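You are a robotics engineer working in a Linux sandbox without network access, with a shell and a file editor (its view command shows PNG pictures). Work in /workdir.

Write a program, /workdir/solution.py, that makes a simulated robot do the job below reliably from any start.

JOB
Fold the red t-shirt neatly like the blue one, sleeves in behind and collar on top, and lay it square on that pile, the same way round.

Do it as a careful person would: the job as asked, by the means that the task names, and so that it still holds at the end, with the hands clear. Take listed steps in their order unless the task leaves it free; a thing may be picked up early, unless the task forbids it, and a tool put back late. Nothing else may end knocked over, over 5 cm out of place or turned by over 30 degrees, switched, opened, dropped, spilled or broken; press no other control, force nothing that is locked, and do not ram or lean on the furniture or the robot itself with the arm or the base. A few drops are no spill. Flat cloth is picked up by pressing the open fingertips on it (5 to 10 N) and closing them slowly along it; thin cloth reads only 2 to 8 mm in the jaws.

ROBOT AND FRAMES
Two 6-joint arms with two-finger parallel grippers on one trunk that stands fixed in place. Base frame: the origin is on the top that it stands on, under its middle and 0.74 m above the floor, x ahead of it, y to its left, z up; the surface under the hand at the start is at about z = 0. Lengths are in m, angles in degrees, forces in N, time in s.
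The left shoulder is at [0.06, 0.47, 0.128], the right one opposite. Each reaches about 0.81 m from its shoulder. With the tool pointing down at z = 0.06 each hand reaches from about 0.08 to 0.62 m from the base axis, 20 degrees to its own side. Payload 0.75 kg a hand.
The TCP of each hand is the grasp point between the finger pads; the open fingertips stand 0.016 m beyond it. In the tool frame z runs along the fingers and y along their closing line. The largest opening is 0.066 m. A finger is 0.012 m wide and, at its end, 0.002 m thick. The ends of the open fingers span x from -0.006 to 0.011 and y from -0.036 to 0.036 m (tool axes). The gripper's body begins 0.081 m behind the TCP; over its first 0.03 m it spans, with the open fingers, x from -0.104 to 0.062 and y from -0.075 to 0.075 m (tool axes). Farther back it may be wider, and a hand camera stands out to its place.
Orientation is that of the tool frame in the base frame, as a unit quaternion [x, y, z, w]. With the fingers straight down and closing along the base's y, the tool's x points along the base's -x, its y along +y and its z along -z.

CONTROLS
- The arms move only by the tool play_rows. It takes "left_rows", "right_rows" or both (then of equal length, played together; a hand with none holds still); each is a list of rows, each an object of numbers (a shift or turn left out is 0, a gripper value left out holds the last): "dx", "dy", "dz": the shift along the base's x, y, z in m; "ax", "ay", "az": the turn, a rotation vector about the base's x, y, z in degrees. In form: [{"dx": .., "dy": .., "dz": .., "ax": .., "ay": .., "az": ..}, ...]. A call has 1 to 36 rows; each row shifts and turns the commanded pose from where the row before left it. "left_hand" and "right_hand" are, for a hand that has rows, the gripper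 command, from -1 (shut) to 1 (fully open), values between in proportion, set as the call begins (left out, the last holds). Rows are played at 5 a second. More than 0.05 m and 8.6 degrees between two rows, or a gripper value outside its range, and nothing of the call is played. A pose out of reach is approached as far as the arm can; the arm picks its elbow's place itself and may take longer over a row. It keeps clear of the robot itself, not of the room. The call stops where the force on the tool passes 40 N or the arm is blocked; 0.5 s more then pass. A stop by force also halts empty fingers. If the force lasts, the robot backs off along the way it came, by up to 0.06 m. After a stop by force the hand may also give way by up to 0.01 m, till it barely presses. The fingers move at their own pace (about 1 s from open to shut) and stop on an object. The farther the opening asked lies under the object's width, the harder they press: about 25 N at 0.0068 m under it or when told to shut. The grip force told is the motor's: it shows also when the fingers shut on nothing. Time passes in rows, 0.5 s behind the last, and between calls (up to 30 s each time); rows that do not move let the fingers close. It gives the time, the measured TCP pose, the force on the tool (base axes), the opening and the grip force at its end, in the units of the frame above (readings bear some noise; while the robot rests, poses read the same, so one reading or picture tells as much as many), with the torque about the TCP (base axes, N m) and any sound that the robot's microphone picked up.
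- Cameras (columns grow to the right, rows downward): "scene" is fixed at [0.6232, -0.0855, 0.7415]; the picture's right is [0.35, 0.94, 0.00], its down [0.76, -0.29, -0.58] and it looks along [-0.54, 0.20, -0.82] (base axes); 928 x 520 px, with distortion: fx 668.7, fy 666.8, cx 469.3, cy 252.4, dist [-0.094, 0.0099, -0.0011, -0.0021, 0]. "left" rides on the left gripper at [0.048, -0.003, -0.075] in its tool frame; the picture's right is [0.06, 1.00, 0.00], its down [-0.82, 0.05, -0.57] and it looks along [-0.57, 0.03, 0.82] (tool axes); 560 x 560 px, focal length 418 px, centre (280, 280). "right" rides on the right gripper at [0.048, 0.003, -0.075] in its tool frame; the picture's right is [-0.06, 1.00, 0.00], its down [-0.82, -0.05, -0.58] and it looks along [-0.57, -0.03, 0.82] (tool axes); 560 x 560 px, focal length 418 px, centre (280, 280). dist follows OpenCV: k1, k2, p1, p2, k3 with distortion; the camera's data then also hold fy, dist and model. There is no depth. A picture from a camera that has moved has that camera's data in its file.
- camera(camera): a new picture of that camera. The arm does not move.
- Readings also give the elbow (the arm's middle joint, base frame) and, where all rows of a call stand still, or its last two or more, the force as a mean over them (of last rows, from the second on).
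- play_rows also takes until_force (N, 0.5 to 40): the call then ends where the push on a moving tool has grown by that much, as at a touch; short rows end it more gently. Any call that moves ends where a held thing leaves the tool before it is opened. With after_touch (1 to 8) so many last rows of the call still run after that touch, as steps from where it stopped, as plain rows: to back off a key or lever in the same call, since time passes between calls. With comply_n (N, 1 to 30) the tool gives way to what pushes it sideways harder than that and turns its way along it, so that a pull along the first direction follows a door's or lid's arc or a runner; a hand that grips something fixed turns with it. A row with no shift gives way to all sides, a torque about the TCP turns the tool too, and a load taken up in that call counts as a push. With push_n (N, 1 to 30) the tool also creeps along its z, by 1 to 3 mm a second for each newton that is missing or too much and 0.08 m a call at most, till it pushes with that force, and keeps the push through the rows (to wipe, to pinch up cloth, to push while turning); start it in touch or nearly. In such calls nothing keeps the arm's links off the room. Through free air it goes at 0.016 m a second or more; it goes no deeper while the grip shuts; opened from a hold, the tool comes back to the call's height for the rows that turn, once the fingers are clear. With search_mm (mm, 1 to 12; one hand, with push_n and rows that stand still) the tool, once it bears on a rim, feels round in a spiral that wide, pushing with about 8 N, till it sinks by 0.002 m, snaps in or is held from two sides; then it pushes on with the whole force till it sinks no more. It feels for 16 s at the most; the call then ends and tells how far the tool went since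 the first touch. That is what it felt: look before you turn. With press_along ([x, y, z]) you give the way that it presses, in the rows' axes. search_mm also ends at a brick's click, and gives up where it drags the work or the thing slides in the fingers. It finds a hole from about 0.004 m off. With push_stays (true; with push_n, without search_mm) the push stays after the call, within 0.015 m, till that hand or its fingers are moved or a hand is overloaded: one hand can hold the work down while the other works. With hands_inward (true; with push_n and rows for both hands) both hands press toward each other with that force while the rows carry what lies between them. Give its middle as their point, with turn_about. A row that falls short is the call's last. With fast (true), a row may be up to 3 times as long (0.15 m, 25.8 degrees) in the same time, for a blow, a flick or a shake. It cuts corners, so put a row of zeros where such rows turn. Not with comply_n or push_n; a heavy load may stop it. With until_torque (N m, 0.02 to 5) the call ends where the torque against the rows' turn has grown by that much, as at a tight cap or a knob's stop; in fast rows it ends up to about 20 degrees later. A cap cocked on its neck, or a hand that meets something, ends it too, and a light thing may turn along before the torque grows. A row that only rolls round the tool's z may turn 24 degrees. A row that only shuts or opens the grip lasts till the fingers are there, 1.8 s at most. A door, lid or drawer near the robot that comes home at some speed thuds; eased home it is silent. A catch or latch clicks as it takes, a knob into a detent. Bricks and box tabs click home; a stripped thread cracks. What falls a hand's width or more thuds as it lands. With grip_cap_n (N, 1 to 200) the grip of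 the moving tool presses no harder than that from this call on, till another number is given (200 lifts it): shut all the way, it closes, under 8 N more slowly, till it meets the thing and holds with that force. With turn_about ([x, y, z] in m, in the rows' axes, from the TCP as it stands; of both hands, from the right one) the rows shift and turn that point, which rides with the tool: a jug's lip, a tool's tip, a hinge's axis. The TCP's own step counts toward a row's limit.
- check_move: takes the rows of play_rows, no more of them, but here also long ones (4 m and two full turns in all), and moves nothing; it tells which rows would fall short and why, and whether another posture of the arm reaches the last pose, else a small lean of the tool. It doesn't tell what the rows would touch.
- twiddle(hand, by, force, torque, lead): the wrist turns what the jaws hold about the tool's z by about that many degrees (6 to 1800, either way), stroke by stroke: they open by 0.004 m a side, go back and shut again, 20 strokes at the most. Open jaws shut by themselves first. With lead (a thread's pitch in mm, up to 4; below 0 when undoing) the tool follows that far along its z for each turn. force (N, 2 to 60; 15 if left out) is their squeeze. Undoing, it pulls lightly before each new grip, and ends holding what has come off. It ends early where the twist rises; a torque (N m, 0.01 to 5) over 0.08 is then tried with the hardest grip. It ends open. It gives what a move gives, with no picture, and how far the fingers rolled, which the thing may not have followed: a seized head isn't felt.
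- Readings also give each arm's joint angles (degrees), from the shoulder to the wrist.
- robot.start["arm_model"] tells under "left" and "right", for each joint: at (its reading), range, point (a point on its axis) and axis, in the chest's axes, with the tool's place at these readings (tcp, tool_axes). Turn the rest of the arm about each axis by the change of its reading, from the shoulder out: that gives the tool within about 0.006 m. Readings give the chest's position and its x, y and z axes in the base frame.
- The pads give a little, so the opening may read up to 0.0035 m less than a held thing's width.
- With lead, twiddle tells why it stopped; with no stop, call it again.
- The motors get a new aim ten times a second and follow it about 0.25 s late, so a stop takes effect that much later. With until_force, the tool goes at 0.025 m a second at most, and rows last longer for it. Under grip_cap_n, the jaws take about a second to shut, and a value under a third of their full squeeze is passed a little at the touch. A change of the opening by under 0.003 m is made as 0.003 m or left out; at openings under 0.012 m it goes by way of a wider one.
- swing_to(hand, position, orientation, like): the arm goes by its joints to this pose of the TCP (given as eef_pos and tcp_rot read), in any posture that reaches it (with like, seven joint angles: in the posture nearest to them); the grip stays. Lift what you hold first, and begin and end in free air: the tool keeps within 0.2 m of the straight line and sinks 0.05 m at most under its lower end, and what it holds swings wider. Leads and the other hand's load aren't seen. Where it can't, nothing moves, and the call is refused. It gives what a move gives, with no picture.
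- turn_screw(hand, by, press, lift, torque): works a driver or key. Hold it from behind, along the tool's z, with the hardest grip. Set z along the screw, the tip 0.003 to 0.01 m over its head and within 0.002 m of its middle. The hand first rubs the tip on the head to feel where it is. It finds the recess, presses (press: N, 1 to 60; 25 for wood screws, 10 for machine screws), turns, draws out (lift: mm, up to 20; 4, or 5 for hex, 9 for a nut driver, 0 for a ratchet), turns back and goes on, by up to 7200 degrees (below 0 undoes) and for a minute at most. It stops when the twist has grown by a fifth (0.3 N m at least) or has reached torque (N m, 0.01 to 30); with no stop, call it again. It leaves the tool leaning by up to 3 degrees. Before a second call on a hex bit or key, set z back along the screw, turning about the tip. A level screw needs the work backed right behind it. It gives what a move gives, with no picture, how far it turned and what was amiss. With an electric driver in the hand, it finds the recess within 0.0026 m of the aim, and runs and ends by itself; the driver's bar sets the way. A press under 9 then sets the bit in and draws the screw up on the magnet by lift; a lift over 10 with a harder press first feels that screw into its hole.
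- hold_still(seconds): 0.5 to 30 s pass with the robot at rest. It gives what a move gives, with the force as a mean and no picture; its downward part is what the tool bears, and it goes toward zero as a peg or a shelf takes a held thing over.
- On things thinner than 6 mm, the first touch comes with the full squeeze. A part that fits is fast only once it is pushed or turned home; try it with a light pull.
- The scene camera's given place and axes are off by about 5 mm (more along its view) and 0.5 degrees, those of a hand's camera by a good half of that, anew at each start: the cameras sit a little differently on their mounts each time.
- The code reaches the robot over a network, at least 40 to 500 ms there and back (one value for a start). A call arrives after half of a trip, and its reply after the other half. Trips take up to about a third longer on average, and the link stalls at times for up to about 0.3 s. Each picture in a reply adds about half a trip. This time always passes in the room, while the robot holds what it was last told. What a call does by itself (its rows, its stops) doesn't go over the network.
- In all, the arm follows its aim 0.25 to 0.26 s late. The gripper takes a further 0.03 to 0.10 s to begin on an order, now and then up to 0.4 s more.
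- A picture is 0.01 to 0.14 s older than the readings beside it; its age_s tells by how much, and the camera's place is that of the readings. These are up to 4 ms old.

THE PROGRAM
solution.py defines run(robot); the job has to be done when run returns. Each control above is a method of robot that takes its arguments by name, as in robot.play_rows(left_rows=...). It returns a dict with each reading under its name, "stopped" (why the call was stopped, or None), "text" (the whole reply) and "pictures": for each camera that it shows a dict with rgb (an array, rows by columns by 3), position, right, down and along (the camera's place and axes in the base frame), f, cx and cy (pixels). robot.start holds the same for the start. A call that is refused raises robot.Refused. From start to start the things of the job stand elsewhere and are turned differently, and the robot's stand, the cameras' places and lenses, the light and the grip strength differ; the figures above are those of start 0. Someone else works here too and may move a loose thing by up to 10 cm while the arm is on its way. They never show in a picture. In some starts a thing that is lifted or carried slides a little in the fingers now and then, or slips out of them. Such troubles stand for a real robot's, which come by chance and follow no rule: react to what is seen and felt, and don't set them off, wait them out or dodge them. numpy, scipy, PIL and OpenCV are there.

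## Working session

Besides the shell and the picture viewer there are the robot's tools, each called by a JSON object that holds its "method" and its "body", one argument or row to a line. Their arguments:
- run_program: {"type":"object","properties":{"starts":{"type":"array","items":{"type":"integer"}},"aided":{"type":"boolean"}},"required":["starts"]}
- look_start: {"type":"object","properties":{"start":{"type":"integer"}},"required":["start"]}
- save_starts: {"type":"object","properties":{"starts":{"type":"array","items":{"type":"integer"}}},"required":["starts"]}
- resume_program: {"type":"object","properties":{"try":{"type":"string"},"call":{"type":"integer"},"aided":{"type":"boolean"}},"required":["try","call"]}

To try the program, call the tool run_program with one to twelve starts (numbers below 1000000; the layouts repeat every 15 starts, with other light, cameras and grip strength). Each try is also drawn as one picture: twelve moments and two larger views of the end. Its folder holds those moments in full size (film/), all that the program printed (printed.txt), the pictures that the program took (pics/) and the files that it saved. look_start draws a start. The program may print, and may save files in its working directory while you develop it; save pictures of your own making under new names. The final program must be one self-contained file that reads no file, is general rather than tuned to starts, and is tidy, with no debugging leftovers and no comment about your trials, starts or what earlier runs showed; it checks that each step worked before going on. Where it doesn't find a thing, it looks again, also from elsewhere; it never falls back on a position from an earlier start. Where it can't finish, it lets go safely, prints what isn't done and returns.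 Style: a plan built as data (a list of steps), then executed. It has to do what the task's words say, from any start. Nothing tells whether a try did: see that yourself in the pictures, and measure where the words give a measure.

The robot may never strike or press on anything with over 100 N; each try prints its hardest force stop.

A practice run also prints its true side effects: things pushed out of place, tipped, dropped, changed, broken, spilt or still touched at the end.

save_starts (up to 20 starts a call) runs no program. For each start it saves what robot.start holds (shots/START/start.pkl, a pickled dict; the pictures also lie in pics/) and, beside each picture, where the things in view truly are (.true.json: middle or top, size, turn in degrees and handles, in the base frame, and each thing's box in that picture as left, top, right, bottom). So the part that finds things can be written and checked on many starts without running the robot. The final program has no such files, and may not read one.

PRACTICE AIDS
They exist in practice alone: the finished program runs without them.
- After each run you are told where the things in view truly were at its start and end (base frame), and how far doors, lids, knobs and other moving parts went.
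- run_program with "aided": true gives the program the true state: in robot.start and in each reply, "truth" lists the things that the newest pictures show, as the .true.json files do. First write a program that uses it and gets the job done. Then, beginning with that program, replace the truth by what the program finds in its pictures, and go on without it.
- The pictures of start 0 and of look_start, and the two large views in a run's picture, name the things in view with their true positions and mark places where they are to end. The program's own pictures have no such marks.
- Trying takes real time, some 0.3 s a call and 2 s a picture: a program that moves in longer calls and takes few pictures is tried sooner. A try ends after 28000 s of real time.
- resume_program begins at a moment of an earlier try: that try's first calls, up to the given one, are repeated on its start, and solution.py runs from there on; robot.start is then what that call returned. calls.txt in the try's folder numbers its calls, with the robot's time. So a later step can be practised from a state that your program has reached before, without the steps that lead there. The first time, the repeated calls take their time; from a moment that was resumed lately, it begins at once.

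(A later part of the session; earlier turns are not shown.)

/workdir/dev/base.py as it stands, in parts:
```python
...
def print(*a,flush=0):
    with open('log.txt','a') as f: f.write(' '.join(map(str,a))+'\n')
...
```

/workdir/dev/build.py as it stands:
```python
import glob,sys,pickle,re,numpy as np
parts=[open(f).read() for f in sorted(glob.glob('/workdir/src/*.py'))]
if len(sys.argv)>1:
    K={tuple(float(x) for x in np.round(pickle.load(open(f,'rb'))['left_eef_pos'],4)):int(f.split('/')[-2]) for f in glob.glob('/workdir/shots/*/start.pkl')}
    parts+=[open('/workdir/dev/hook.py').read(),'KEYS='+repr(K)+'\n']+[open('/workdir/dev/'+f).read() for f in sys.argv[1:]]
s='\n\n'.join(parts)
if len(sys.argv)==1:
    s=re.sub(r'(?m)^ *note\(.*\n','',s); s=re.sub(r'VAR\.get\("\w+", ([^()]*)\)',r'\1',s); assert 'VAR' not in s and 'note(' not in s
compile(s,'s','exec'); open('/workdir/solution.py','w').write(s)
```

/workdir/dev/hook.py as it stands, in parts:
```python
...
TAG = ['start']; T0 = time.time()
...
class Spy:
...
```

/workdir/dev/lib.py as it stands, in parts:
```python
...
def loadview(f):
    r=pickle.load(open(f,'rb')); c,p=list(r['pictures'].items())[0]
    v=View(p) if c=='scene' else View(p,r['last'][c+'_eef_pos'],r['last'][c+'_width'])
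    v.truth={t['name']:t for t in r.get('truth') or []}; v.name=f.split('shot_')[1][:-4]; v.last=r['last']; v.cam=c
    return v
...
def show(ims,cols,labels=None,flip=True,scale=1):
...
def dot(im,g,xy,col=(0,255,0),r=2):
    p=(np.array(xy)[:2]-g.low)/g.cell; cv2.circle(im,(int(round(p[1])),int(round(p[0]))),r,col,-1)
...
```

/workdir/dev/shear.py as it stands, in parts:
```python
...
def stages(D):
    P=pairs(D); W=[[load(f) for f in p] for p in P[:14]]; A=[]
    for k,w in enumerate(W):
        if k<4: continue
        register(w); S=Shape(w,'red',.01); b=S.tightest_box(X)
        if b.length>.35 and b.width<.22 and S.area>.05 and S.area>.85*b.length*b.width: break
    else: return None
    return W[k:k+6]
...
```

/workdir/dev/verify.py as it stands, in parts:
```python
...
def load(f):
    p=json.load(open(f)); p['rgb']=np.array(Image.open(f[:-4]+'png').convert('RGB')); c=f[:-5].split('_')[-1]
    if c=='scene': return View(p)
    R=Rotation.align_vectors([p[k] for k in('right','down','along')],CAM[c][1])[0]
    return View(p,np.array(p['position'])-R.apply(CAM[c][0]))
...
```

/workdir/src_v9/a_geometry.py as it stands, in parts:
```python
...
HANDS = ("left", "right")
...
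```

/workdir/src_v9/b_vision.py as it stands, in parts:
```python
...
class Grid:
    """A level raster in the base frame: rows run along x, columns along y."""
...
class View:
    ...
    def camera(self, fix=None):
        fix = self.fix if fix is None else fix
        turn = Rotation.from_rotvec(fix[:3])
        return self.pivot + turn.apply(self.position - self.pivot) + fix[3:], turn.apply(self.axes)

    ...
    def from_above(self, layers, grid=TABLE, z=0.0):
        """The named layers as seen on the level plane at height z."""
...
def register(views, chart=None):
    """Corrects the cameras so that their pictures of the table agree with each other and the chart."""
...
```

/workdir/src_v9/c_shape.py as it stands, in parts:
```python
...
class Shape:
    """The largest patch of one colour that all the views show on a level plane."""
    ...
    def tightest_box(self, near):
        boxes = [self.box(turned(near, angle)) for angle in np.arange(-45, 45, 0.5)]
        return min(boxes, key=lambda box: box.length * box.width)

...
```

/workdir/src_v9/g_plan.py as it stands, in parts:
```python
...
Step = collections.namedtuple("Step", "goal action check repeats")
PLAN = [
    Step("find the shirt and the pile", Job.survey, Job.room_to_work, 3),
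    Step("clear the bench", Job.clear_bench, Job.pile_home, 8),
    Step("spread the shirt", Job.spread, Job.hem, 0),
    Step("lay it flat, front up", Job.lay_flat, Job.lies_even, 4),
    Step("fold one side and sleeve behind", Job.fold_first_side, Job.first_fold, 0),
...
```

```bash
cd /workdir; python3 - <<'E'
import cv2,numpy as np
ims=[cv2.resize(cv2.imread(f'runs/024_start{s}/pics/000_scene.png'),None,fx=.6,fy=.6,interpolation=cv2.INTER_AREA) for s in (78,80,82,86)]
cv2.imwrite('pics/m.png',np.vstack([np.hstack(ims[:2]),np.hstack(ims[2:])]))
E
```

```text
(no output)
```

View /workdir/pics/m.png

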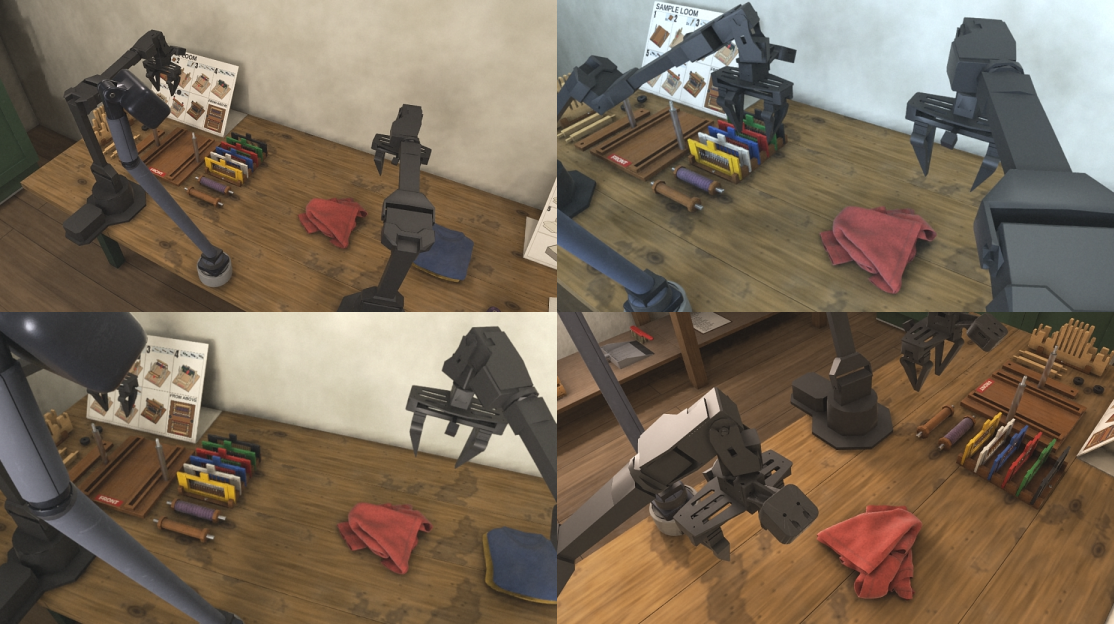

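```bash
cd /workdir/dev; cat > shear2.py <<'E'
from shear import *
ims=[];lab=[]
for it in sys.argv[1:]:
    run,ss=it.split(':')
    for s in ss.split(','):
        W=stages(f'/workdir/runs/{int(run):03d}_start{s}'); register(W[0]+W[1])
        S=Shape(W[0],'red',.004); b=S.tightest_box(X); c=b.middle+b.up*.1
        for k,cc in ((0,b.middle-b.up*.1),(0,c),(1,c)):
            g=Grid(cc-.125,cc+.125,.25/450); A=[v.from_above(('rgb',),g,.008)[0] for v in W[k]]
            im=np.ascontiguousarray(np.where((g.xy[...,1]>c[1])[...,None],A[0],A[1])*1.45)
            if k==1:
                for q in S.outline[::2]: dot(im,g,q,r=0)
            ims.append(im); lab.append(f'{s} y{b.middle[1]:.2f} ')
show(ims,3,lab)
E
python3 shear2.py 24:78,80,86
```

```text
(no output)
```

View /workdir/pics/m.png

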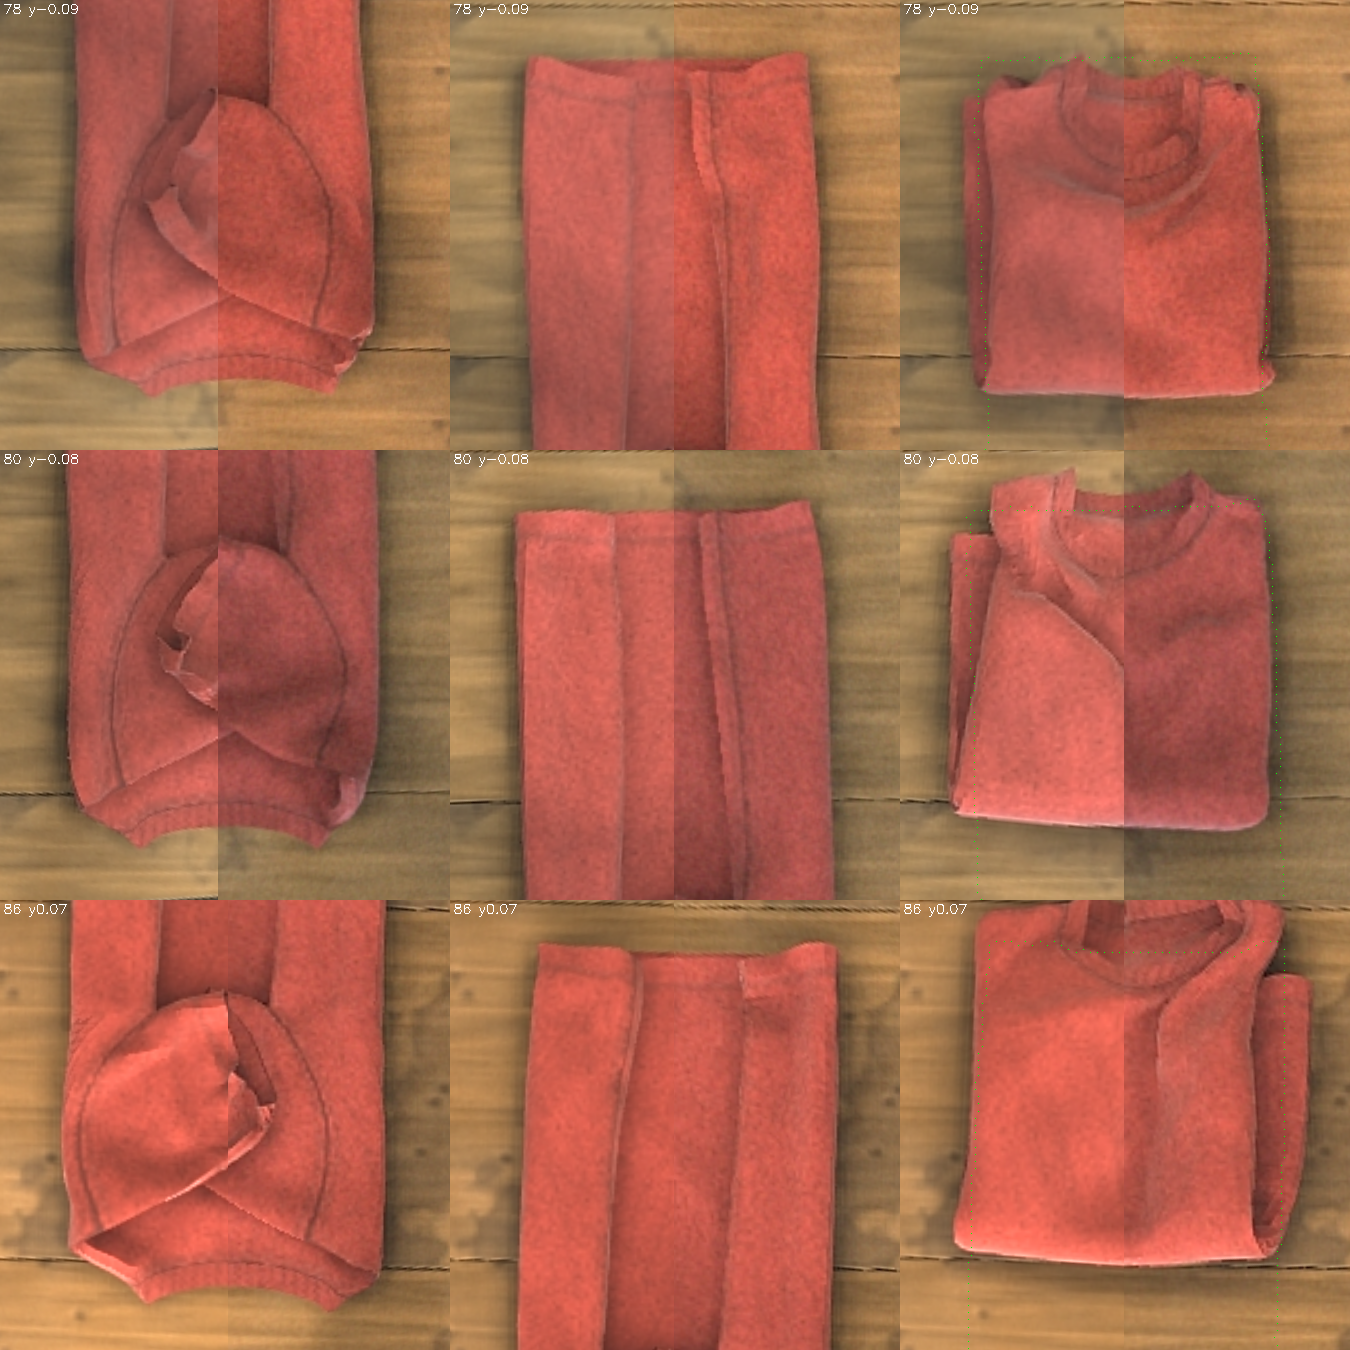

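```bash
cd /workdir; cat src/b_vision.py | sed -n 1,110p; cat > dev/exp3.py <<'E'
TABLE_OF_VARS = {'all': dict(wall=2400)}
_pr = Spy.play_rows
def _play(s, **k):
    r = _pr(s, **k)
    if TAG[0] in ('foldacross', 'foldsecondside') and max(r['left_eef_pos'][2], r['right_eef_pos'][2]) < .2:
        s.camera('scene')
        if TAG[0] == 'foldacross' and r['left_width'] < .012 and r['left_eef_pos'][0] > .22:
            s.camera('left'); s.camera('right')
    return r
Spy.play_rows = _play
def _stop(job): raise Enough
PLAN[8] = Step('x', _stop, None, 0)
E
python3 dev/build.py exp3.py; python3 - <<'E'
import glob,json,numpy as np
np.set_printoptions(precision=2,suppress=True,linewidth=170)
seen={}
for f in sorted(glob.glob('/workdir/runs/*/pics/000_scene.json')):
    s=int(f.split('start')[1].split('/')[0].split('_')[0]); seen[s]=json.load(open(f))
for s in sorted(seen,key=lambda s:(s%15,s)):
    if s%15 in (0,3,5): p=seen[s]; print(s%15,s,np.array(p['position']),np.array(p['along']),round(p['f']))
E
```

```text
# ---------------------------------------------------------------- pictures

class Grid:
    """A level raster in the base frame: rows run along x, columns along y."""

    def __init__(self, low, high, cell):
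        self.low, self.cell = np.array(low, float), cell
        self.shape = tuple(np.round((np.array(high) - self.low) / cell).astype(int))
        self.xy = self.low + cell * np.moveaxis(np.indices(self.shape), 0, -1)

    def place(self, index):
        return self.low + self.cell * np.asarray(index)

    def sample(self, image, xy):
        index = np.round((np.asarray(xy) - self.low) / self.cell).astype(int)
        index = np.clip(index, 0, np.array(self.shape) - 1)
        return image[index[..., 0], index[..., 1]]


TABLE = Grid((0.0, -0.85), (0.75, 0.85), 0.002)


def blur(image, sigma):
    return cv2.GaussianBlur(np.asarray(image, np.float32), (0, 0), sigma)


def morph(mask, operation, radius):
    disc = cv2.getStructuringElement(cv2.MORPH_ELLIPSE, (2 * radius + 1,) * 2)
    return cv2.morphologyEx(mask.astype(np.uint8), operation, disc) > 0


def blur_within(image, mask, sigma):
    return blur(image * mask, sigma) / (blur(mask, sigma) + 1e-6)


def finger_zone(shape, opening):
    """The part of a hand camera's picture in which its own fingers can show."""
    zone = np.zeros(shape, np.uint8)
    rim = np.array([(-600, 330), (160, 125), (195, 240), (85, 560), (-600, 560)], float)
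    rim[:, 0] += (WIDE_OPEN - opening) / 2 * np.array([0, 4300, 4500, 11000, 0])
    for outline in (rim, rim * (-1, 1) + (560, 0)):
        cv2.fillPoly(zone, [np.round(outline * shape[0] / 560).astype(np.int32)], 1)
    return zone > 0


class View:
    """A picture, its colour classes and its camera, whose pose can be corrected."""

    def __init__(self, picture, tcp=None, opening=WIDE_OPEN):
        self.rgb = np.asarray(picture["rgb"], np.float32)
        self.position = np.array(picture["position"], float)
        self.axes = np.array([picture[key] for key in ("right", "down", "along")], float)
        self.focal = np.array([picture["f"], picture.get("fy") or picture["f"]])
        self.centre = np.array([picture["cx"], picture["cy"]])
        self.lens = np.array([0] * 5 if picture.get("dist") is None else picture["dist"][:5], float)
        self.fix = np.zeros(6)
        fingers = np.zeros(self.rgb.shape[:2], bool)
        if tcp is None:
            self.pivot, self.doubt = self.position, np.repeat([np.radians(0.3), 0.004], 3)
        else:
            self.pivot, self.doubt = np.array(tcp, float), np.repeat([np.radians(3), 0.005], 3)
            fingers = finger_zone(fingers.shape, opening)
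        self.light = np.log(self.rgb.mean(2) + 4)
        red, green, blue = np.moveaxis(np.log(blur(self.rgb, 1.2) + 4), 2, 0)
        warm, yellow = red - green, green - blue
        brown = ~fingers & (warm > 0.1) & (warm < 0.45) & (yellow > 0.2) & (yellow < 0.7)
        if brown.mean() > 0.02:  # the table top serves as the white balance
            warm, yellow = warm - np.median(warm[brown]) + 0.25, yellow - np.median(yellow[brown]) + 0.39
        red = (warm - yellow > 0.22) & (warm > 0.42) & (yellow < 0.32)
        wood = (abs(warm - 0.25) < 0.13) & (abs(yellow - 0.39) < 0.19)
        blue = (yellow < 0) & (warm + yellow < -0.06)
        self.clear = ~morph(morph(fingers & ~(red | wood | blue), cv2.MORPH_OPEN, 6), cv2.MORPH_DILATE, 6)
        self.red, self.wood, self.blue = (mask & self.clear for mask in (red, wood, blue))

    def camera(self, fix=None):
        fix = self.fix if fix is None else fix
        turn = Rotation.from_rotvec(fix[:3])
        return self.pivot + turn.apply(self.position - self.pivot) + fix[3:], turn.apply(self.axes)

    def distort(self, p):
        k1, k2, p1, p2, k3 = self.lens
        x, y = p[..., 0], p[..., 1]
        r = np.minimum(x * x + y * y, 2)
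        gain = 1 + r * (k1 + r * (k2 + r * k3))
        return np.stack([x * gain + 2 * p1 * x * y + p2 * (r + 2 * x * x),
                         y * gain + 2 * p2 * x * y + p1 * (r + 2 * y * y)], -1)

    def pixels(self, xy, z=0.0):
        position, axes = self.camera()
        seen = (np.asarray(xy) - position[:2]) @ axes[:, :2].T + (z - position[2]) * axes[:, 2]
        flat = np.clip(seen[..., :2] / np.maximum(seen[..., 2:], 1e-6), -3, 3)
        return self.centre + self.focal * (self.distort(flat) if self.lens.any() else flat)

    def ground(self, pixels, z=0.0, fix=None):
        position, axes = self.camera(fix)
        flat = bent = (np.asarray(pixels, float) - self.centre) / self.focal
        for _ in range(5 if self.lens.any() else 0):
            flat = flat + bent - self.distort(flat)
        rays = flat @ axes[:2] + axes[2]
        return position[:2] + rays[..., :2] * (z - position[2]) / np.minimum(rays[..., 2:], -1e-3)

    def aim(self):
        """The place on the table that shows where there is the most room between the fingers."""
        row = int(0.66 * len(self.clear))
        return self.ground((np.flatnonzero(self.clear[row]).mean(), row))

    def from_above(self, layers, grid=TABLE, z=0.0):
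        """The named layers as seen on the level plane at height z."""
        where = self.pixels(grid.xy, z).astype(np.float32)
        images = []
0 0 [ 0.62 -0.09  0.74] [-0.54  0.2  -0.82] 669
0 15 [0.6  0.19 0.72] [-0.5  -0.35 -0.79] 669
0 30 [0.56 0.22 0.74] [-0.45 -0.38 -0.81] 669
0 60 [-0.29  0.58  0.8 ] [ 0.58 -0.6  -0.56] 669
3 3 [-0.28 -0.31  0.59] [ 0.85  0.16 -0.5 ] 669
3 18 [-0.52 -0.18  0.66] [ 0.88  0.14 -0.46] 669
3 33 [0.63 0.59 0.81] [-0.37 -0.58 -0.73] 567
3 63 [-0.15 -0.31  0.86] [ 0.57  0.34 -0.75] 669
3 78 [-0.5  -0.48  1.03] [ 0.67  0.36 -0.65] 669
5 20 [-0.48 -0.17  0.69] [ 0.85  0.13 -0.51] 669
5 35 [-0.48 -0.22  0.65] [ 0.86  0.18 -0.47] 669
5 65 [-0.26 -0.36  0.75] [ 0.67  0.36 -0.65] 669
5 80 [-0.17 -0.44  0.62] [ 0.7   0.41 -0.58] 669
```

{"method": "run_program", "body": {
  "starts": [78,80,86,82,81,74,65,67,71,63,60,76]
}}

```text
start 78: the program ran to its end; ended at 209 s after 125 calls; force stops 0; side effects: none; picture: runs/025_start78/film.png
truly, at the start (base frame, m): red merino t-shirt middle [0.357, -0.228, 0.023], its own corners (two of the hem, then the upper outer ends) [[0.269, -0.251, 0.002], [0.341, -0.307, 0.015], [0.415, -0.315, 0.011], [0.319, -0.128, 0.001]], the middle of its top edge [0.465, -0.259, 0.015], 24% lying open; folded blue t-shirt middle [0.385, -0.584, 0.03], turned -89.0 degrees; folded yellow t-shirt middle [0.391, -0.578, 0.01], turned -91.0 degrees; white raddle middle [0.387, 0.208, 0.047], turned -90.0 degrees; blue heddle shaft middle [0.422, 0.208, 0.047], turned -90.0 degrees; yellow heddle shaft middle [0.352, 0.208, 0.047], turned -90.0 degrees; red heddle shaft middle [0.457, 0.208, 0.047], turned -90.0 degrees; green heddle shaft middle [0.492, 0.208, 0.047],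 turned -90.0 degrees; black reed middle [0.527, 0.208, 0.047], turned -90.0 degrees; purple warp beam middle [0.289, 0.208, 0.016], turned -90.0 degrees; bare cloth beam middle [0.225, 0.208, 0.016], turned -90.0 degrees
truly, at the end (base frame, m): red merino t-shirt middle [0.412, -0.085, 0.015], its own corners (two of the hem, then the upper outer ends) [[0.486, -0.05, 0.009], [0.482, -0.09, 0.009], [0.415, -0.083, 0.005], [0.449, -0.118, 0.026]], the middle of its top edge [0.507, -0.09, 0.003], 26% lying open
enough

start 80: the program ran to its end; ended at 208 s after 124 calls; force stops 0; side effects: none; picture: runs/025_start80/film.png
truly, at the start (base frame, m): red merino t-shirt middle [0.342, -0.239, 0.023], its own corners (two of the hem, then the upper outer ends) [[0.253, -0.26, 0.002], [0.324, -0.318, 0.015], [0.398, -0.327, 0.011], [0.306, -0.138, 0.001]], the middle of its top edge [0.45, -0.272, 0.015], 24% lying open; yellow heddle shaft middle [0.352, 0.208, 0.047], turned -90.0 degrees; purple warp beam middle [0.289, 0.208, 0.016], turned -90.0 degrees; white raddle middle [0.387, 0.208, 0.047], turned -90.0 degrees; bare cloth beam middle [0.225, 0.208, 0.016], turned -90.0 degrees; blue heddle shaft middle [0.422, 0.208, 0.047], turned -90.0 degrees; red heddle shaft middle [0.457, 0.208, 0.047], turned -90.0 degrees; folded blue t-shirt middle [0.385, -0.584, 0.03], turned -89.0 degrees; green heddle shaft middle [0.492, 0.208, 0.047], turned -90.0 degrees; folded yellow t-shirt middle [0.391, -0.578, 0.01], turned -91.0 degrees; black reed middle [0.527, 0.208, 0.047], turned -90.0 degrees
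truly, at the end (base frame, m): red merino t-shirt middle [0.417, -0.073, 0.014], its own corners (two of the hem, then the upper outer ends) [[0.488, -0.039, 0.006], [0.482, -0.092, 0.015], [0.441, -0.041, 0.006], [0.453, -0.11, 0.021]], the middle of its top edge [0.511, -0.074, 0.002], 26% lying open
enough

start 86: the program ran to its end; ended at 229 s after 125 calls; force stops 0; side effects: none; picture: runs/025_start86/film.png
truly, at the start (base frame, m): red merino t-shirt middle [0.356, 0.22, 0.023], its own corners (two of the hem, then the upper outer ends) [[0.265, 0.213, 0.002], [0.326, 0.145, 0.015], [0.398, 0.125, 0.011], [0.336, 0.325, 0.001]], the middle of its top edge [0.457, 0.171, 0.015], 24% lying open; folded blue t-shirt middle [0.385, -0.184, 0.03], turned -89.0 degrees; folded yellow t-shirt middle [0.391, -0.178, 0.01], turned -91.0 degrees; yellow heddle shaft middle [0.352, 0.608, 0.047], turned -90.0 degrees; white raddle middle [0.387, 0.608, 0.047], turned -90.0 degrees; purple warp beam middle [0.289, 0.608, 0.016], turned -90.0 degrees; bare cloth beam middle [0.225, 0.608, 0.016], turned -90.0 degrees; blue heddle shaft middle [0.422, 0.608, 0.047], turned -90.0 degrees; red heddle shaft middle [0.457, 0.608, 0.047], turned -90.0 degrees; green heddle shaft middle [0.492, 0.608, 0.047], turned -90.0 degrees; black reed middle [0.527, 0.608, 0.047], turned -90.0 degrees
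truly, at the end (base frame, m): red merino t-shirt middle [0.432, 0.056, 0.013], its own corners (two of the hem, then the upper outer ends) [[0.483, 0.074, 0.007], [0.497, 0.024, 0.009], [0.455, 0.104, 0.021], [0.467, 0.031, 0.009]], the middle of its top edge [0.526, 0.068, 0.008], 29% lying open
enough

start 82: the program ran to its end; ended at 178 s after 123 calls; force stops 0; side effects: none; picture: runs/025_start82/film.png
truly, at the start (base frame, m): red merino t-shirt middle [0.387, -0.257, 0.023], its own corners (two of the hem, then the upper outer ends) [[0.296, -0.259, 0.002], [0.354, -0.33, 0.015], [0.425, -0.354, 0.011], [0.373, -0.151, 0.001]], the middle of its top edge [0.486, -0.311, 0.015], 24% lying open; white raddle middle [0.388, 0.208, 0.047], turned -90.0 degrees; blue heddle shaft middle [0.423, 0.208, 0.047], turned -90.0 degrees; yellow heddle shaft middle [0.353, 0.208, 0.047], turned -90.0 degrees; red heddle shaft middle [0.458, 0.208, 0.047], turned -90.0 degrees; green heddle shaft middle [0.493, 0.208, 0.047], turned -90.0 degrees; black reed middle [0.528, 0.208, 0.047], turned -90.0 degrees; purple warp beam middle [0.289, 0.208, 0.016], turned -90.0 degrees; bare cloth beam middle [0.225, 0.208, 0.016], turned -90.0 degrees; folded blue t-shirt middle [0.385, -0.584, 0.03], turned -89.0 degrees
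truly, at the end (base frame, m): red merino t-shirt middle [0.413, -0.079, 0.014], its own corners (two of the hem, then the upper outer ends) [[0.484, -0.06, 0.006], [0.481, -0.09, 0.009], [0.441, -0.066, 0.01], [0.452, -0.098, 0.025]], the middle of its top edge [0.506, -0.074, 0.002], 27% lying open
enough

start 81: the program ran to its end; ended at 184 s after 126 calls; force stops 0; side effects: none; picture: runs/025_start81/film.png
truly, at the start (base frame, m): red merino t-shirt middle [0.381, 0.16, 0.023], its own corners (two of the hem, then the upper outer ends) [[0.296, 0.126, 0.002], [0.375, 0.079, 0.015], [0.45, 0.082, 0.011], [0.33, 0.254, 0.001]], the middle of its top edge [0.492, 0.144, 0.015], 24% lying open; folded blue t-shirt middle [0.385, -0.284, 0.03], turned -89.0 degrees; folded yellow t-shirt middle [0.391, -0.278, 0.01], turned -91.0 degrees; yellow heddle shaft middle [0.352, 0.508, 0.047], turned -90.0 degrees; white raddle middle [0.387, 0.508, 0.047], turned -90.0 degrees; purple warp beam middle [0.289, 0.508, 0.016], turned -90.0 degrees; blue heddle shaft middle [0.422, 0.508, 0.047], turned -90.0 degrees; green heddle shaft middle [0.492, 0.508, 0.047], turned -90.0 degrees
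truly, at the end (base frame, m): red merino t-shirt middle [0.423, -0.004, 0.014], its own corners (two of the hem, then the upper outer ends) [[0.48, 0.004, 0.008], [0.49, -0.045, 0.009], [0.452, 0.041, 0.026], [0.456, 0.037, 0.013]], the middle of its top edge [0.521, -0.027, 0.002], 27% lying open
enough

start 74: the program ran to its end; ended at 215 s after 136 calls; force stops 0; side effects: none; picture: runs/025_start74/film.png
truly, at the start (base frame, m): red merino t-shirt middle [0.296, -0.079, 0.023], its own corners (two of the hem, then the upper outer ends) [[0.207, -0.061, 0.002], [0.247, -0.143, 0.015], [0.311, -0.182, 0.011], [0.305, 0.028, 0.001]], the middle of its top edge [0.381, -0.153, 0.015], 24% lying open; folded blue t-shirt middle [0.385, -0.484, 0.03], turned -89.0 degrees; folded yellow t-shirt middle [0.391, -0.479, 0.01], turned -91.0 degrees; yellow heddle shaft middle [0.353, 0.308, 0.047], turned -90.0 degrees; purple warp beam middle [0.289, 0.308, 0.016], turned -90.0 degrees; white raddle middle [0.388, 0.308, 0.047], turned -90.0 degrees; bare cloth beam middle [0.225, 0.308, 0.016], turned -90.0 degrees; blue heddle shaft middle [0.423, 0.308, 0.047], turned -90.0 degrees; red heddle shaft middle [0.458, 0.308, 0.047], turned -90.0 degrees; green heddle shaft middle [0.493, 0.308, 0.047], turned -90.0 degrees; black reed middle [0.528, 0.308, 0.047], turned -90.0 degrees
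truly, at the end (base frame, m): red merino t-shirt middle [0.401, -0.048, 0.013], its own corners (two of the hem, then the upper outer ends) [[0.473, -0.014, 0.005], [0.47, -0.055, 0.011], [0.427, -0.018, 0.005], [0.43, -0.091, 0.023]], the middle of its top edge [0.502, -0.056, 0.002], 27% lying open
enough

start 65: the program ran to its end; ended at 189 s after 124 calls; force stops 0; side effects: none; picture: runs/025_start65/film.png
truly, at the start (base frame, m): red merino t-shirt middle [0.342, -0.239, 0.023], its own corners (two of the hem, then the upper outer ends) [[0.253, -0.26, 0.002], [0.324, -0.318, 0.015], [0.398, -0.327, 0.011], [0.306, -0.138, 0.001]], the middle of its top edge [0.45, -0.272, 0.015], 24% lying open; white raddle middle [0.387, 0.208, 0.047], turned -90.0 degrees; blue heddle shaft middle [0.422, 0.208, 0.047], turned -90.0 degrees; yellow heddle shaft middle [0.352, 0.208, 0.047], turned -90.0 degrees; red heddle shaft middle [0.457, 0.208, 0.047], turned -90.0 degrees; green heddle shaft middle [0.492, 0.208, 0.047], turned -90.0 degrees; black reed middle [0.527, 0.208, 0.047], turned -90.0 degrees; purple warp beam middle [0.289, 0.208, 0.016], turned -90.0 degrees; bare cloth beam middle [0.225, 0.208, 0.016], turned -90.0 degrees; folded blue t-shirt middle [0.385, -0.584, 0.03], turned -89.0 degrees; folded yellow t-shirt middle [0.391, -0.578, 0.01], turned -91.0 degrees
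truly, at the end (base frame, m): red merino t-shirt middle [0.414, -0.082, 0.013], its own corners (two of the hem, then the upper outer ends) [[0.489, -0.064, 0.007], [0.481, -0.097, 0.008], [0.448, -0.053, 0.008], [0.434, -0.119, 0.016]], the middle of its top edge [0.513, -0.08, 0.006], 27% lying open
enough

start 67: the program ran to its end; ended at 188 s after 123 calls; force stops 0; side effects: none; picture: runs/025_start67/film.png
truly, at the start (base frame, m): red merino t-shirt middle [0.387, -0.257, 0.023], its own corners (two of the hem, then the upper outer ends) [[0.296, -0.259, 0.002], [0.354, -0.33, 0.015], [0.425, -0.354, 0.011], [0.373, -0.151, 0.001]], the middle of its top edge [0.486, -0.311, 0.015], 24% lying open; folded blue t-shirt middle [0.385, -0.584, 0.03], turned -89.0 degrees; folded yellow t-shirt middle [0.391, -0.579, 0.01], turned -91.0 degrees; white raddle middle [0.388, 0.208, 0.047], turned -90.0 degrees; blue heddle shaft middle [0.423, 0.208, 0.047], turned -90.0 degrees; yellow heddle shaft middle [0.353, 0.208, 0.047], turned -90.0 degrees; red heddle shaft middle [0.458, 0.208, 0.047], turned -90.0 degrees; green heddle shaft middle [0.493, 0.208, 0.047], turned -90.0 degrees; black reed middle [0.528, 0.208, 0.047], turned -90.0 degrees; purple warp beam middle [0.289, 0.208, 0.016], turned -90.0 degrees; bare cloth beam middle [0.225, 0.208, 0.016], turned -90.0 degrees
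truly, at the end (base frame, m): red merino t-shirt middle [0.41, -0.069, 0.013], its own corners (two of the hem, then the upper outer ends) [[0.482, -0.044, 0.006], [0.478, -0.09, 0.01], [0.44, -0.064, 0.011], [0.44, -0.101, 0.024]], the middle of its top edge [0.51, -0.061, 0.002], 28% lying open
enough

start 71: the program ran to its end; ended at 211 s after 127 calls; force stops 0; side effects: none; picture: runs/025_start71/film.png
truly, at the start (base frame, m): red merino t-shirt middle [0.356, 0.22, 0.023], its own corners (two of the hem, then the upper outer ends) [[0.265, 0.213, 0.002], [0.326, 0.145, 0.015], [0.398, 0.124, 0.011], [0.336, 0.325, 0.001]], the middle of its top edge [0.457, 0.171, 0.015], 24% lying open; mailer left lid wing middle [0.339, -0.536, 0.002], turned to 0.0 degrees (shut 90.0, open 0.0); blue spool middle [0.24, -0.44, 0.011], turned -90.0 degrees; mailer left back ear middle [0.252, -0.526, 0.002], turned to 0.0 degrees (shut 90.0, open 0.0); mailer lid flap middle [0.416, -0.64, 0.002], turned to 0.0 degrees (shut 90.0, open 0.0); mailer lid middle [0.337, -0.64, 0.002], turned to -0.0 degrees (shut 90.0, open 0.0); purple spool middle [0.24, -0.365, 0.011], turned -90.0 degrees; leaflet middle [0.589, -0.64, 0.133], turned -90.0 degrees; mailer back wall middle [0.253, -0.64, 0.002], turned to -0.0 degrees (shut 90.0, open 0.0); mailer left side middle [0.163, -0.526, 0.002], turned to 0.0 degrees (shut 90.0, open 0.0); folded blue t-shirt middle [0.385, -0.184, 0.03], turned -89.0 degrees; mailer right lid wing middle [0.339, -0.744, 0.002], turned to 0.0 degrees (shut 90.0, open 0.0); mailer middle [0.163, -0.64, 0.002], turned -90.0 degrees; folded yellow t-shirt middle [0.391, -0.179, 0.01], turned -91.0 degrees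; yellow heddle shaft middle [0.353, 0.608, 0.047], turned -90.0 degrees; white raddle middle [0.388, 0.608, 0.047], turned -90.0 degrees
truly, at the end (base frame, m): red merino t-shirt middle [0.421, 0.059, 0.012], its own corners (two of the hem, then the upper outer ends) [[0.49, 0.091, 0.01], [0.485, 0.028, 0.009], [0.462, 0.106, 0.015], [0.449, 0.042, 0.005]], the middle of its top edge [0.52, 0.074, 0.007], 28% lying open
truly, parts that move: mailer left lid wing turns from 90 (shut) to 0 (open) degrees: 0 at the start, 0 to 0 on the way, 0 at the end; mailer left back ear turns from 90 (shut) to 0 (open) degrees: 0 at the start, 0 to 0 on the way, 0 at the end; mailer lid flap turns from 90 (shut) to 0 (open) degrees: 0 at the start, 0 to 0 on the way, 0 at the end; mailer lid turns from 90 (shut) to 0 (open) degrees: -0 at the start, -0 to -0 on the way, -0 at the end; mailer back wall turns from 90 (shut) to 0 (open) degrees: -0 at the start, -0 to -0 on the way, -0 at the end; mailer left side turns from 90 (shut) to 0 (open) degrees: 0 at the start, 0 to 0 on the way, 0 at the end; mailer right lid wing turns from 90 (shut) to 0 (open) degrees: 0 at the start, 0 to 0 on the way, 0 at the end
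enough

start 63: the program ran to its end; ended at 209 s after 124 calls; force stops 0; side effects: none; picture: runs/025_start63/film.png
truly, at the start (base frame, m): red merino t-shirt middle [0.357, -0.229, 0.023], its own corners (two of the hem, then the upper outer ends) [[0.269, -0.251, 0.002], [0.341, -0.308, 0.015], [0.415, -0.315, 0.011], [0.319, -0.128, 0.001]], the middle of its top edge [0.465, -0.259, 0.015], 24% lying open; white raddle middle [0.388, 0.208, 0.047], turned -90.0 degrees; blue heddle shaft middle [0.423, 0.208, 0.047], turned -90.0 degrees; yellow heddle shaft middle [0.353, 0.208, 0.047], turned -90.0 degrees; red heddle shaft middle [0.458, 0.208, 0.047], turned -90.0 degrees; green heddle shaft middle [0.493, 0.208, 0.047], turned -90.0 degrees; black reed middle [0.528, 0.208, 0.047], turned -90.0 degrees; purple warp beam middle [0.289, 0.208, 0.016], turned -90.0 degrees; bare cloth beam middle [0.225, 0.208, 0.016], turned -90.0 degrees; folded blue t-shirt middle [0.385, -0.584, 0.03], turned -89.0 degrees; folded yellow t-shirt middle [0.391, -0.579, 0.01], turned -91.0 degrees
truly, at the end (base frame, m): red merino t-shirt middle [0.419, -0.077, 0.014], its own corners (two of the hem, then the upper outer ends) [[0.492, -0.05, 0.007], [0.487, -0.099, 0.013], [0.438, -0.079, 0.006], [0.458, -0.12, 0.026]], the middle of its top edge [0.517, -0.08, 0.002], 28% lying open
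enough

start 60: the program ran to its end; ended at 197 s after 123 calls; force stops 0; side effects: none; picture: runs/025_start60/film.png
truly, at the start (base frame, m): red merino t-shirt middle [0.375, 0.013, 0.023], its own corners (two of the hem, then the upper outer ends) [[0.284, 0.019, 0.002], [0.335, -0.057, 0.015], [0.403, -0.088, 0.011], [0.37, 0.12, 0.001]], the middle of its top edge [0.468, -0.05, 0.015], 24% lying open; folded blue t-shirt middle [0.385, -0.384, 0.03], turned -89.0 degrees; folded yellow t-shirt middle [0.391, -0.379, 0.01], turned -91.0 degrees; yellow heddle shaft middle [0.353, 0.408, 0.047], turned -90.0 degrees; white raddle middle [0.388, 0.408, 0.047], turned -90.0 degrees; blue heddle shaft middle [0.423, 0.408, 0.047], turned -90.0 degrees; purple warp beam middle [0.289, 0.408, 0.016], turned -90.0 degrees; red heddle shaft middle [0.458, 0.408, 0.047], turned -90.0 degrees; bare cloth beam middle [0.225, 0.408, 0.016], turned -90.0 degrees; green heddle shaft middle [0.493, 0.408, 0.047], turned -90.0 degrees; black reed middle [0.528, 0.408, 0.047], turned -90.0 degrees; purple spool middle [0.24, -0.565, 0.011], turned -90.0 degrees
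truly, at the end (base frame, m): red merino t-shirt middle [0.425, 0.013, 0.013], its own corners (two of the hem, then the upper outer ends) [[0.494, 0.043, 0.014], [0.486, -0.022, 0.009], [0.437, 0.023, 0.01], [0.462, -0.017, 0.016]], the middle of its top edge [0.53, 0.019, 0.008], 28% lying open
enough

start 76: the program ran to its end; ended at 206 s after 124 calls; force stops 0; side effects: none; picture: runs/025_start76/film.png
truly, at the start (base frame, m): red merino t-shirt middle [0.355, -0.129, 0.023], its own corners (two of the hem, then the upper outer ends) [[0.269, -0.161, 0.002], [0.347, -0.209, 0.015], [0.422, -0.209, 0.011], [0.306, -0.033, 0.001]], the middle of its top edge [0.466, -0.148, 0.015], 24% lying open; red heddle shaft middle [0.408, 0.258, 0.047], turned -90.0 degrees; blue heddle shaft middle [0.373, 0.258, 0.047], turned -90.0 degrees; green heddle shaft middle [0.443, 0.258, 0.047], turned -90.0 degrees; white raddle middle [0.338, 0.258, 0.047], turned -90.0 degrees; black reed middle [0.478, 0.258, 0.047], turned -90.0 degrees; yellow heddle shaft middle [0.303, 0.258, 0.047], turned -90.0 degrees; purple warp beam middle [0.239, 0.258, 0.016], turned -90.0 degrees; bare cloth beam middle [0.175, 0.258, 0.016], turned -90.0 degrees; folded blue t-shirt middle [0.335, -0.534, 0.03], turned -89.0 degrees; folded yellow t-shirt middle [0.341, -0.529, 0.01], turned -91.0 degrees
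truly, at the end (base frame, m): red merino t-shirt middle [0.416, -0.031, 0.013], its own corners (two of the hem, then the upper outer ends) [[0.491, 0.01, 0.005], [0.485, -0.058, 0.008], [0.442, -0.045, 0.008], [0.443, -0.069, 0.019]], the middle of its top edge [0.521, -0.023, 0.002], 27% lying open
enough
```

```bash
cd /workdir; python3 dev/build.py; cd dev; cat > drift.py <<'E'
from lib import *
def drift(a,b,c,z=.005):
    g=Grid(c-(.09,.15),c+(.06,.15),.001)
    (r0,w0),(r1,w1)=(v.from_above(('red','wood'),g,z) for v in (a,b))
    s0=(r0*1.-w0).astype(np.float32); s1=np.pad((r1*1.-w1).astype(np.float32),30)
    cost=(cv2.matchTemplate(abs(s1),abs(s0),cv2.TM_CCORR)-cv2.matchTemplate(s1,s0,cv2.TM_CCORR))/2
    w=np.exp(-(cost-cost.min())/20); I=np.indices(cost.shape)-30; m=(I*w).sum((1,2))/w.sum(); sd=np.sqrt((I**2*w).sum((1,2))/w.sum()-m**2)
    return m,sd
if __name__=='__main__':
  ims=[];lab=[]
  for D in sorted(glob.glob(f'/workdir/runs/{int(sys.argv[1]):03d}_*')):
    V=[loadview(f) for f in sorted(glob.glob(D+'/shot_*_scene_foldacross.pkl'))]
    k=[i for i,v in enumerate(V) if v.last['left_width']<.012][0]
    y=(V[k].last['left_eef_pos'][1]+V[k].last['right_eef_pos'][1])/2; c=np.array([.5,y])
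    print(D[-2:],'y%.2f'%y,' '.join(('*' if i==k else '')+'(%3.0f %3.0f)'%tuple(drift(V[1],V[i],c)[0]) for i in range(k-1,len(V))),'sd',drift(V[1],V[k],c)[1].round(1),'w',[round(1000*V[k].last[h+'_width'],1) for h in HANDS])
    g=Grid((.1,y-.16),(.58,y+.16),.48/330)
    for i in (1,k): ims.append(V[i].from_above(('rgb',),g,.005)[0]*1.3); lab.append(D[-2:])
  show(ims,8,lab)
E
python3 drift.py 25
```

```text
60 y0.00 ( -1  -0) *(-13  -5) (-17   7) ( -2 -13) ( -2 -14) ( 18 -12) sd [1.2 1.5] w [7.5, 3.5]
63 y-0.08 ( -1   0) *(-17   1) (-23   1) (-12  -4) (-15  -4) (  5  -3) sd [0.7 0.7] w [6.2, 3.9]
65 y-0.08 (  0   0) *(-15  -3) (-17  -3) (-12  -1) (-10  -0) (  8   1) sd [0.9 0.6] w [3.3, 6.1]
67 y-0.08 ( -0  -0) *(-15  -1) (-18   0) ( -5  -5) ( -2  -4) (  5  -2) sd [0.9 0.6] w [4.0, 4.3]
71 y0.07 ( -0  -0) *(-16  -2) ( -3  -3) ( -8   0) ( -6  -0) ( 15  -1) sd [1.1 0.6] w [5.0, 4.8]
74 y-0.06 ( -0  -0) *(-22  11) (-25   9) (-22   3) (-16   3) ( -9   2) sd [0.6 0.8] w [4.0, 4.4]
76 y-0.05 ( -0  -0) *(-16  -6) (-20  -7) (-20  -5) (-19  -3) ( -2  -1) sd [0.6 0.6] w [8.5, 3.8]
78 y-0.09 ( -0  -0) *(-21   6) (-24   6) (-14   0) (-16   2) ( -1   3) sd [1.1 1. ] w [4.5, 3.5]
80 y-0.08 ( -0  -0) *(-16   3) (-19   2) (-12   2) ( -6   4) ( 10   3) sd [0.9 0.6] w [2.8, 3.7]
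81 y-0.00 ( -0   0) *(-18   2) (-20   2) (-13  -4) ( -9  -7) ( 11  -3) sd [0.7 0.7] w [3.8, 5.2]
82 y-0.08 ( -0   0) *(-16  -1) (-17  -1) (-12  -4) (-14  -3) (  2  -2) sd [1.1 0.7] w [4.9, 4.8]
86 y0.07 ( -0   0) *( -1  -3) (  5  -1) ( 10   8) ( 10   5) (-25  16) sd [20.4  3.5] w [3.2, 5.5]
```

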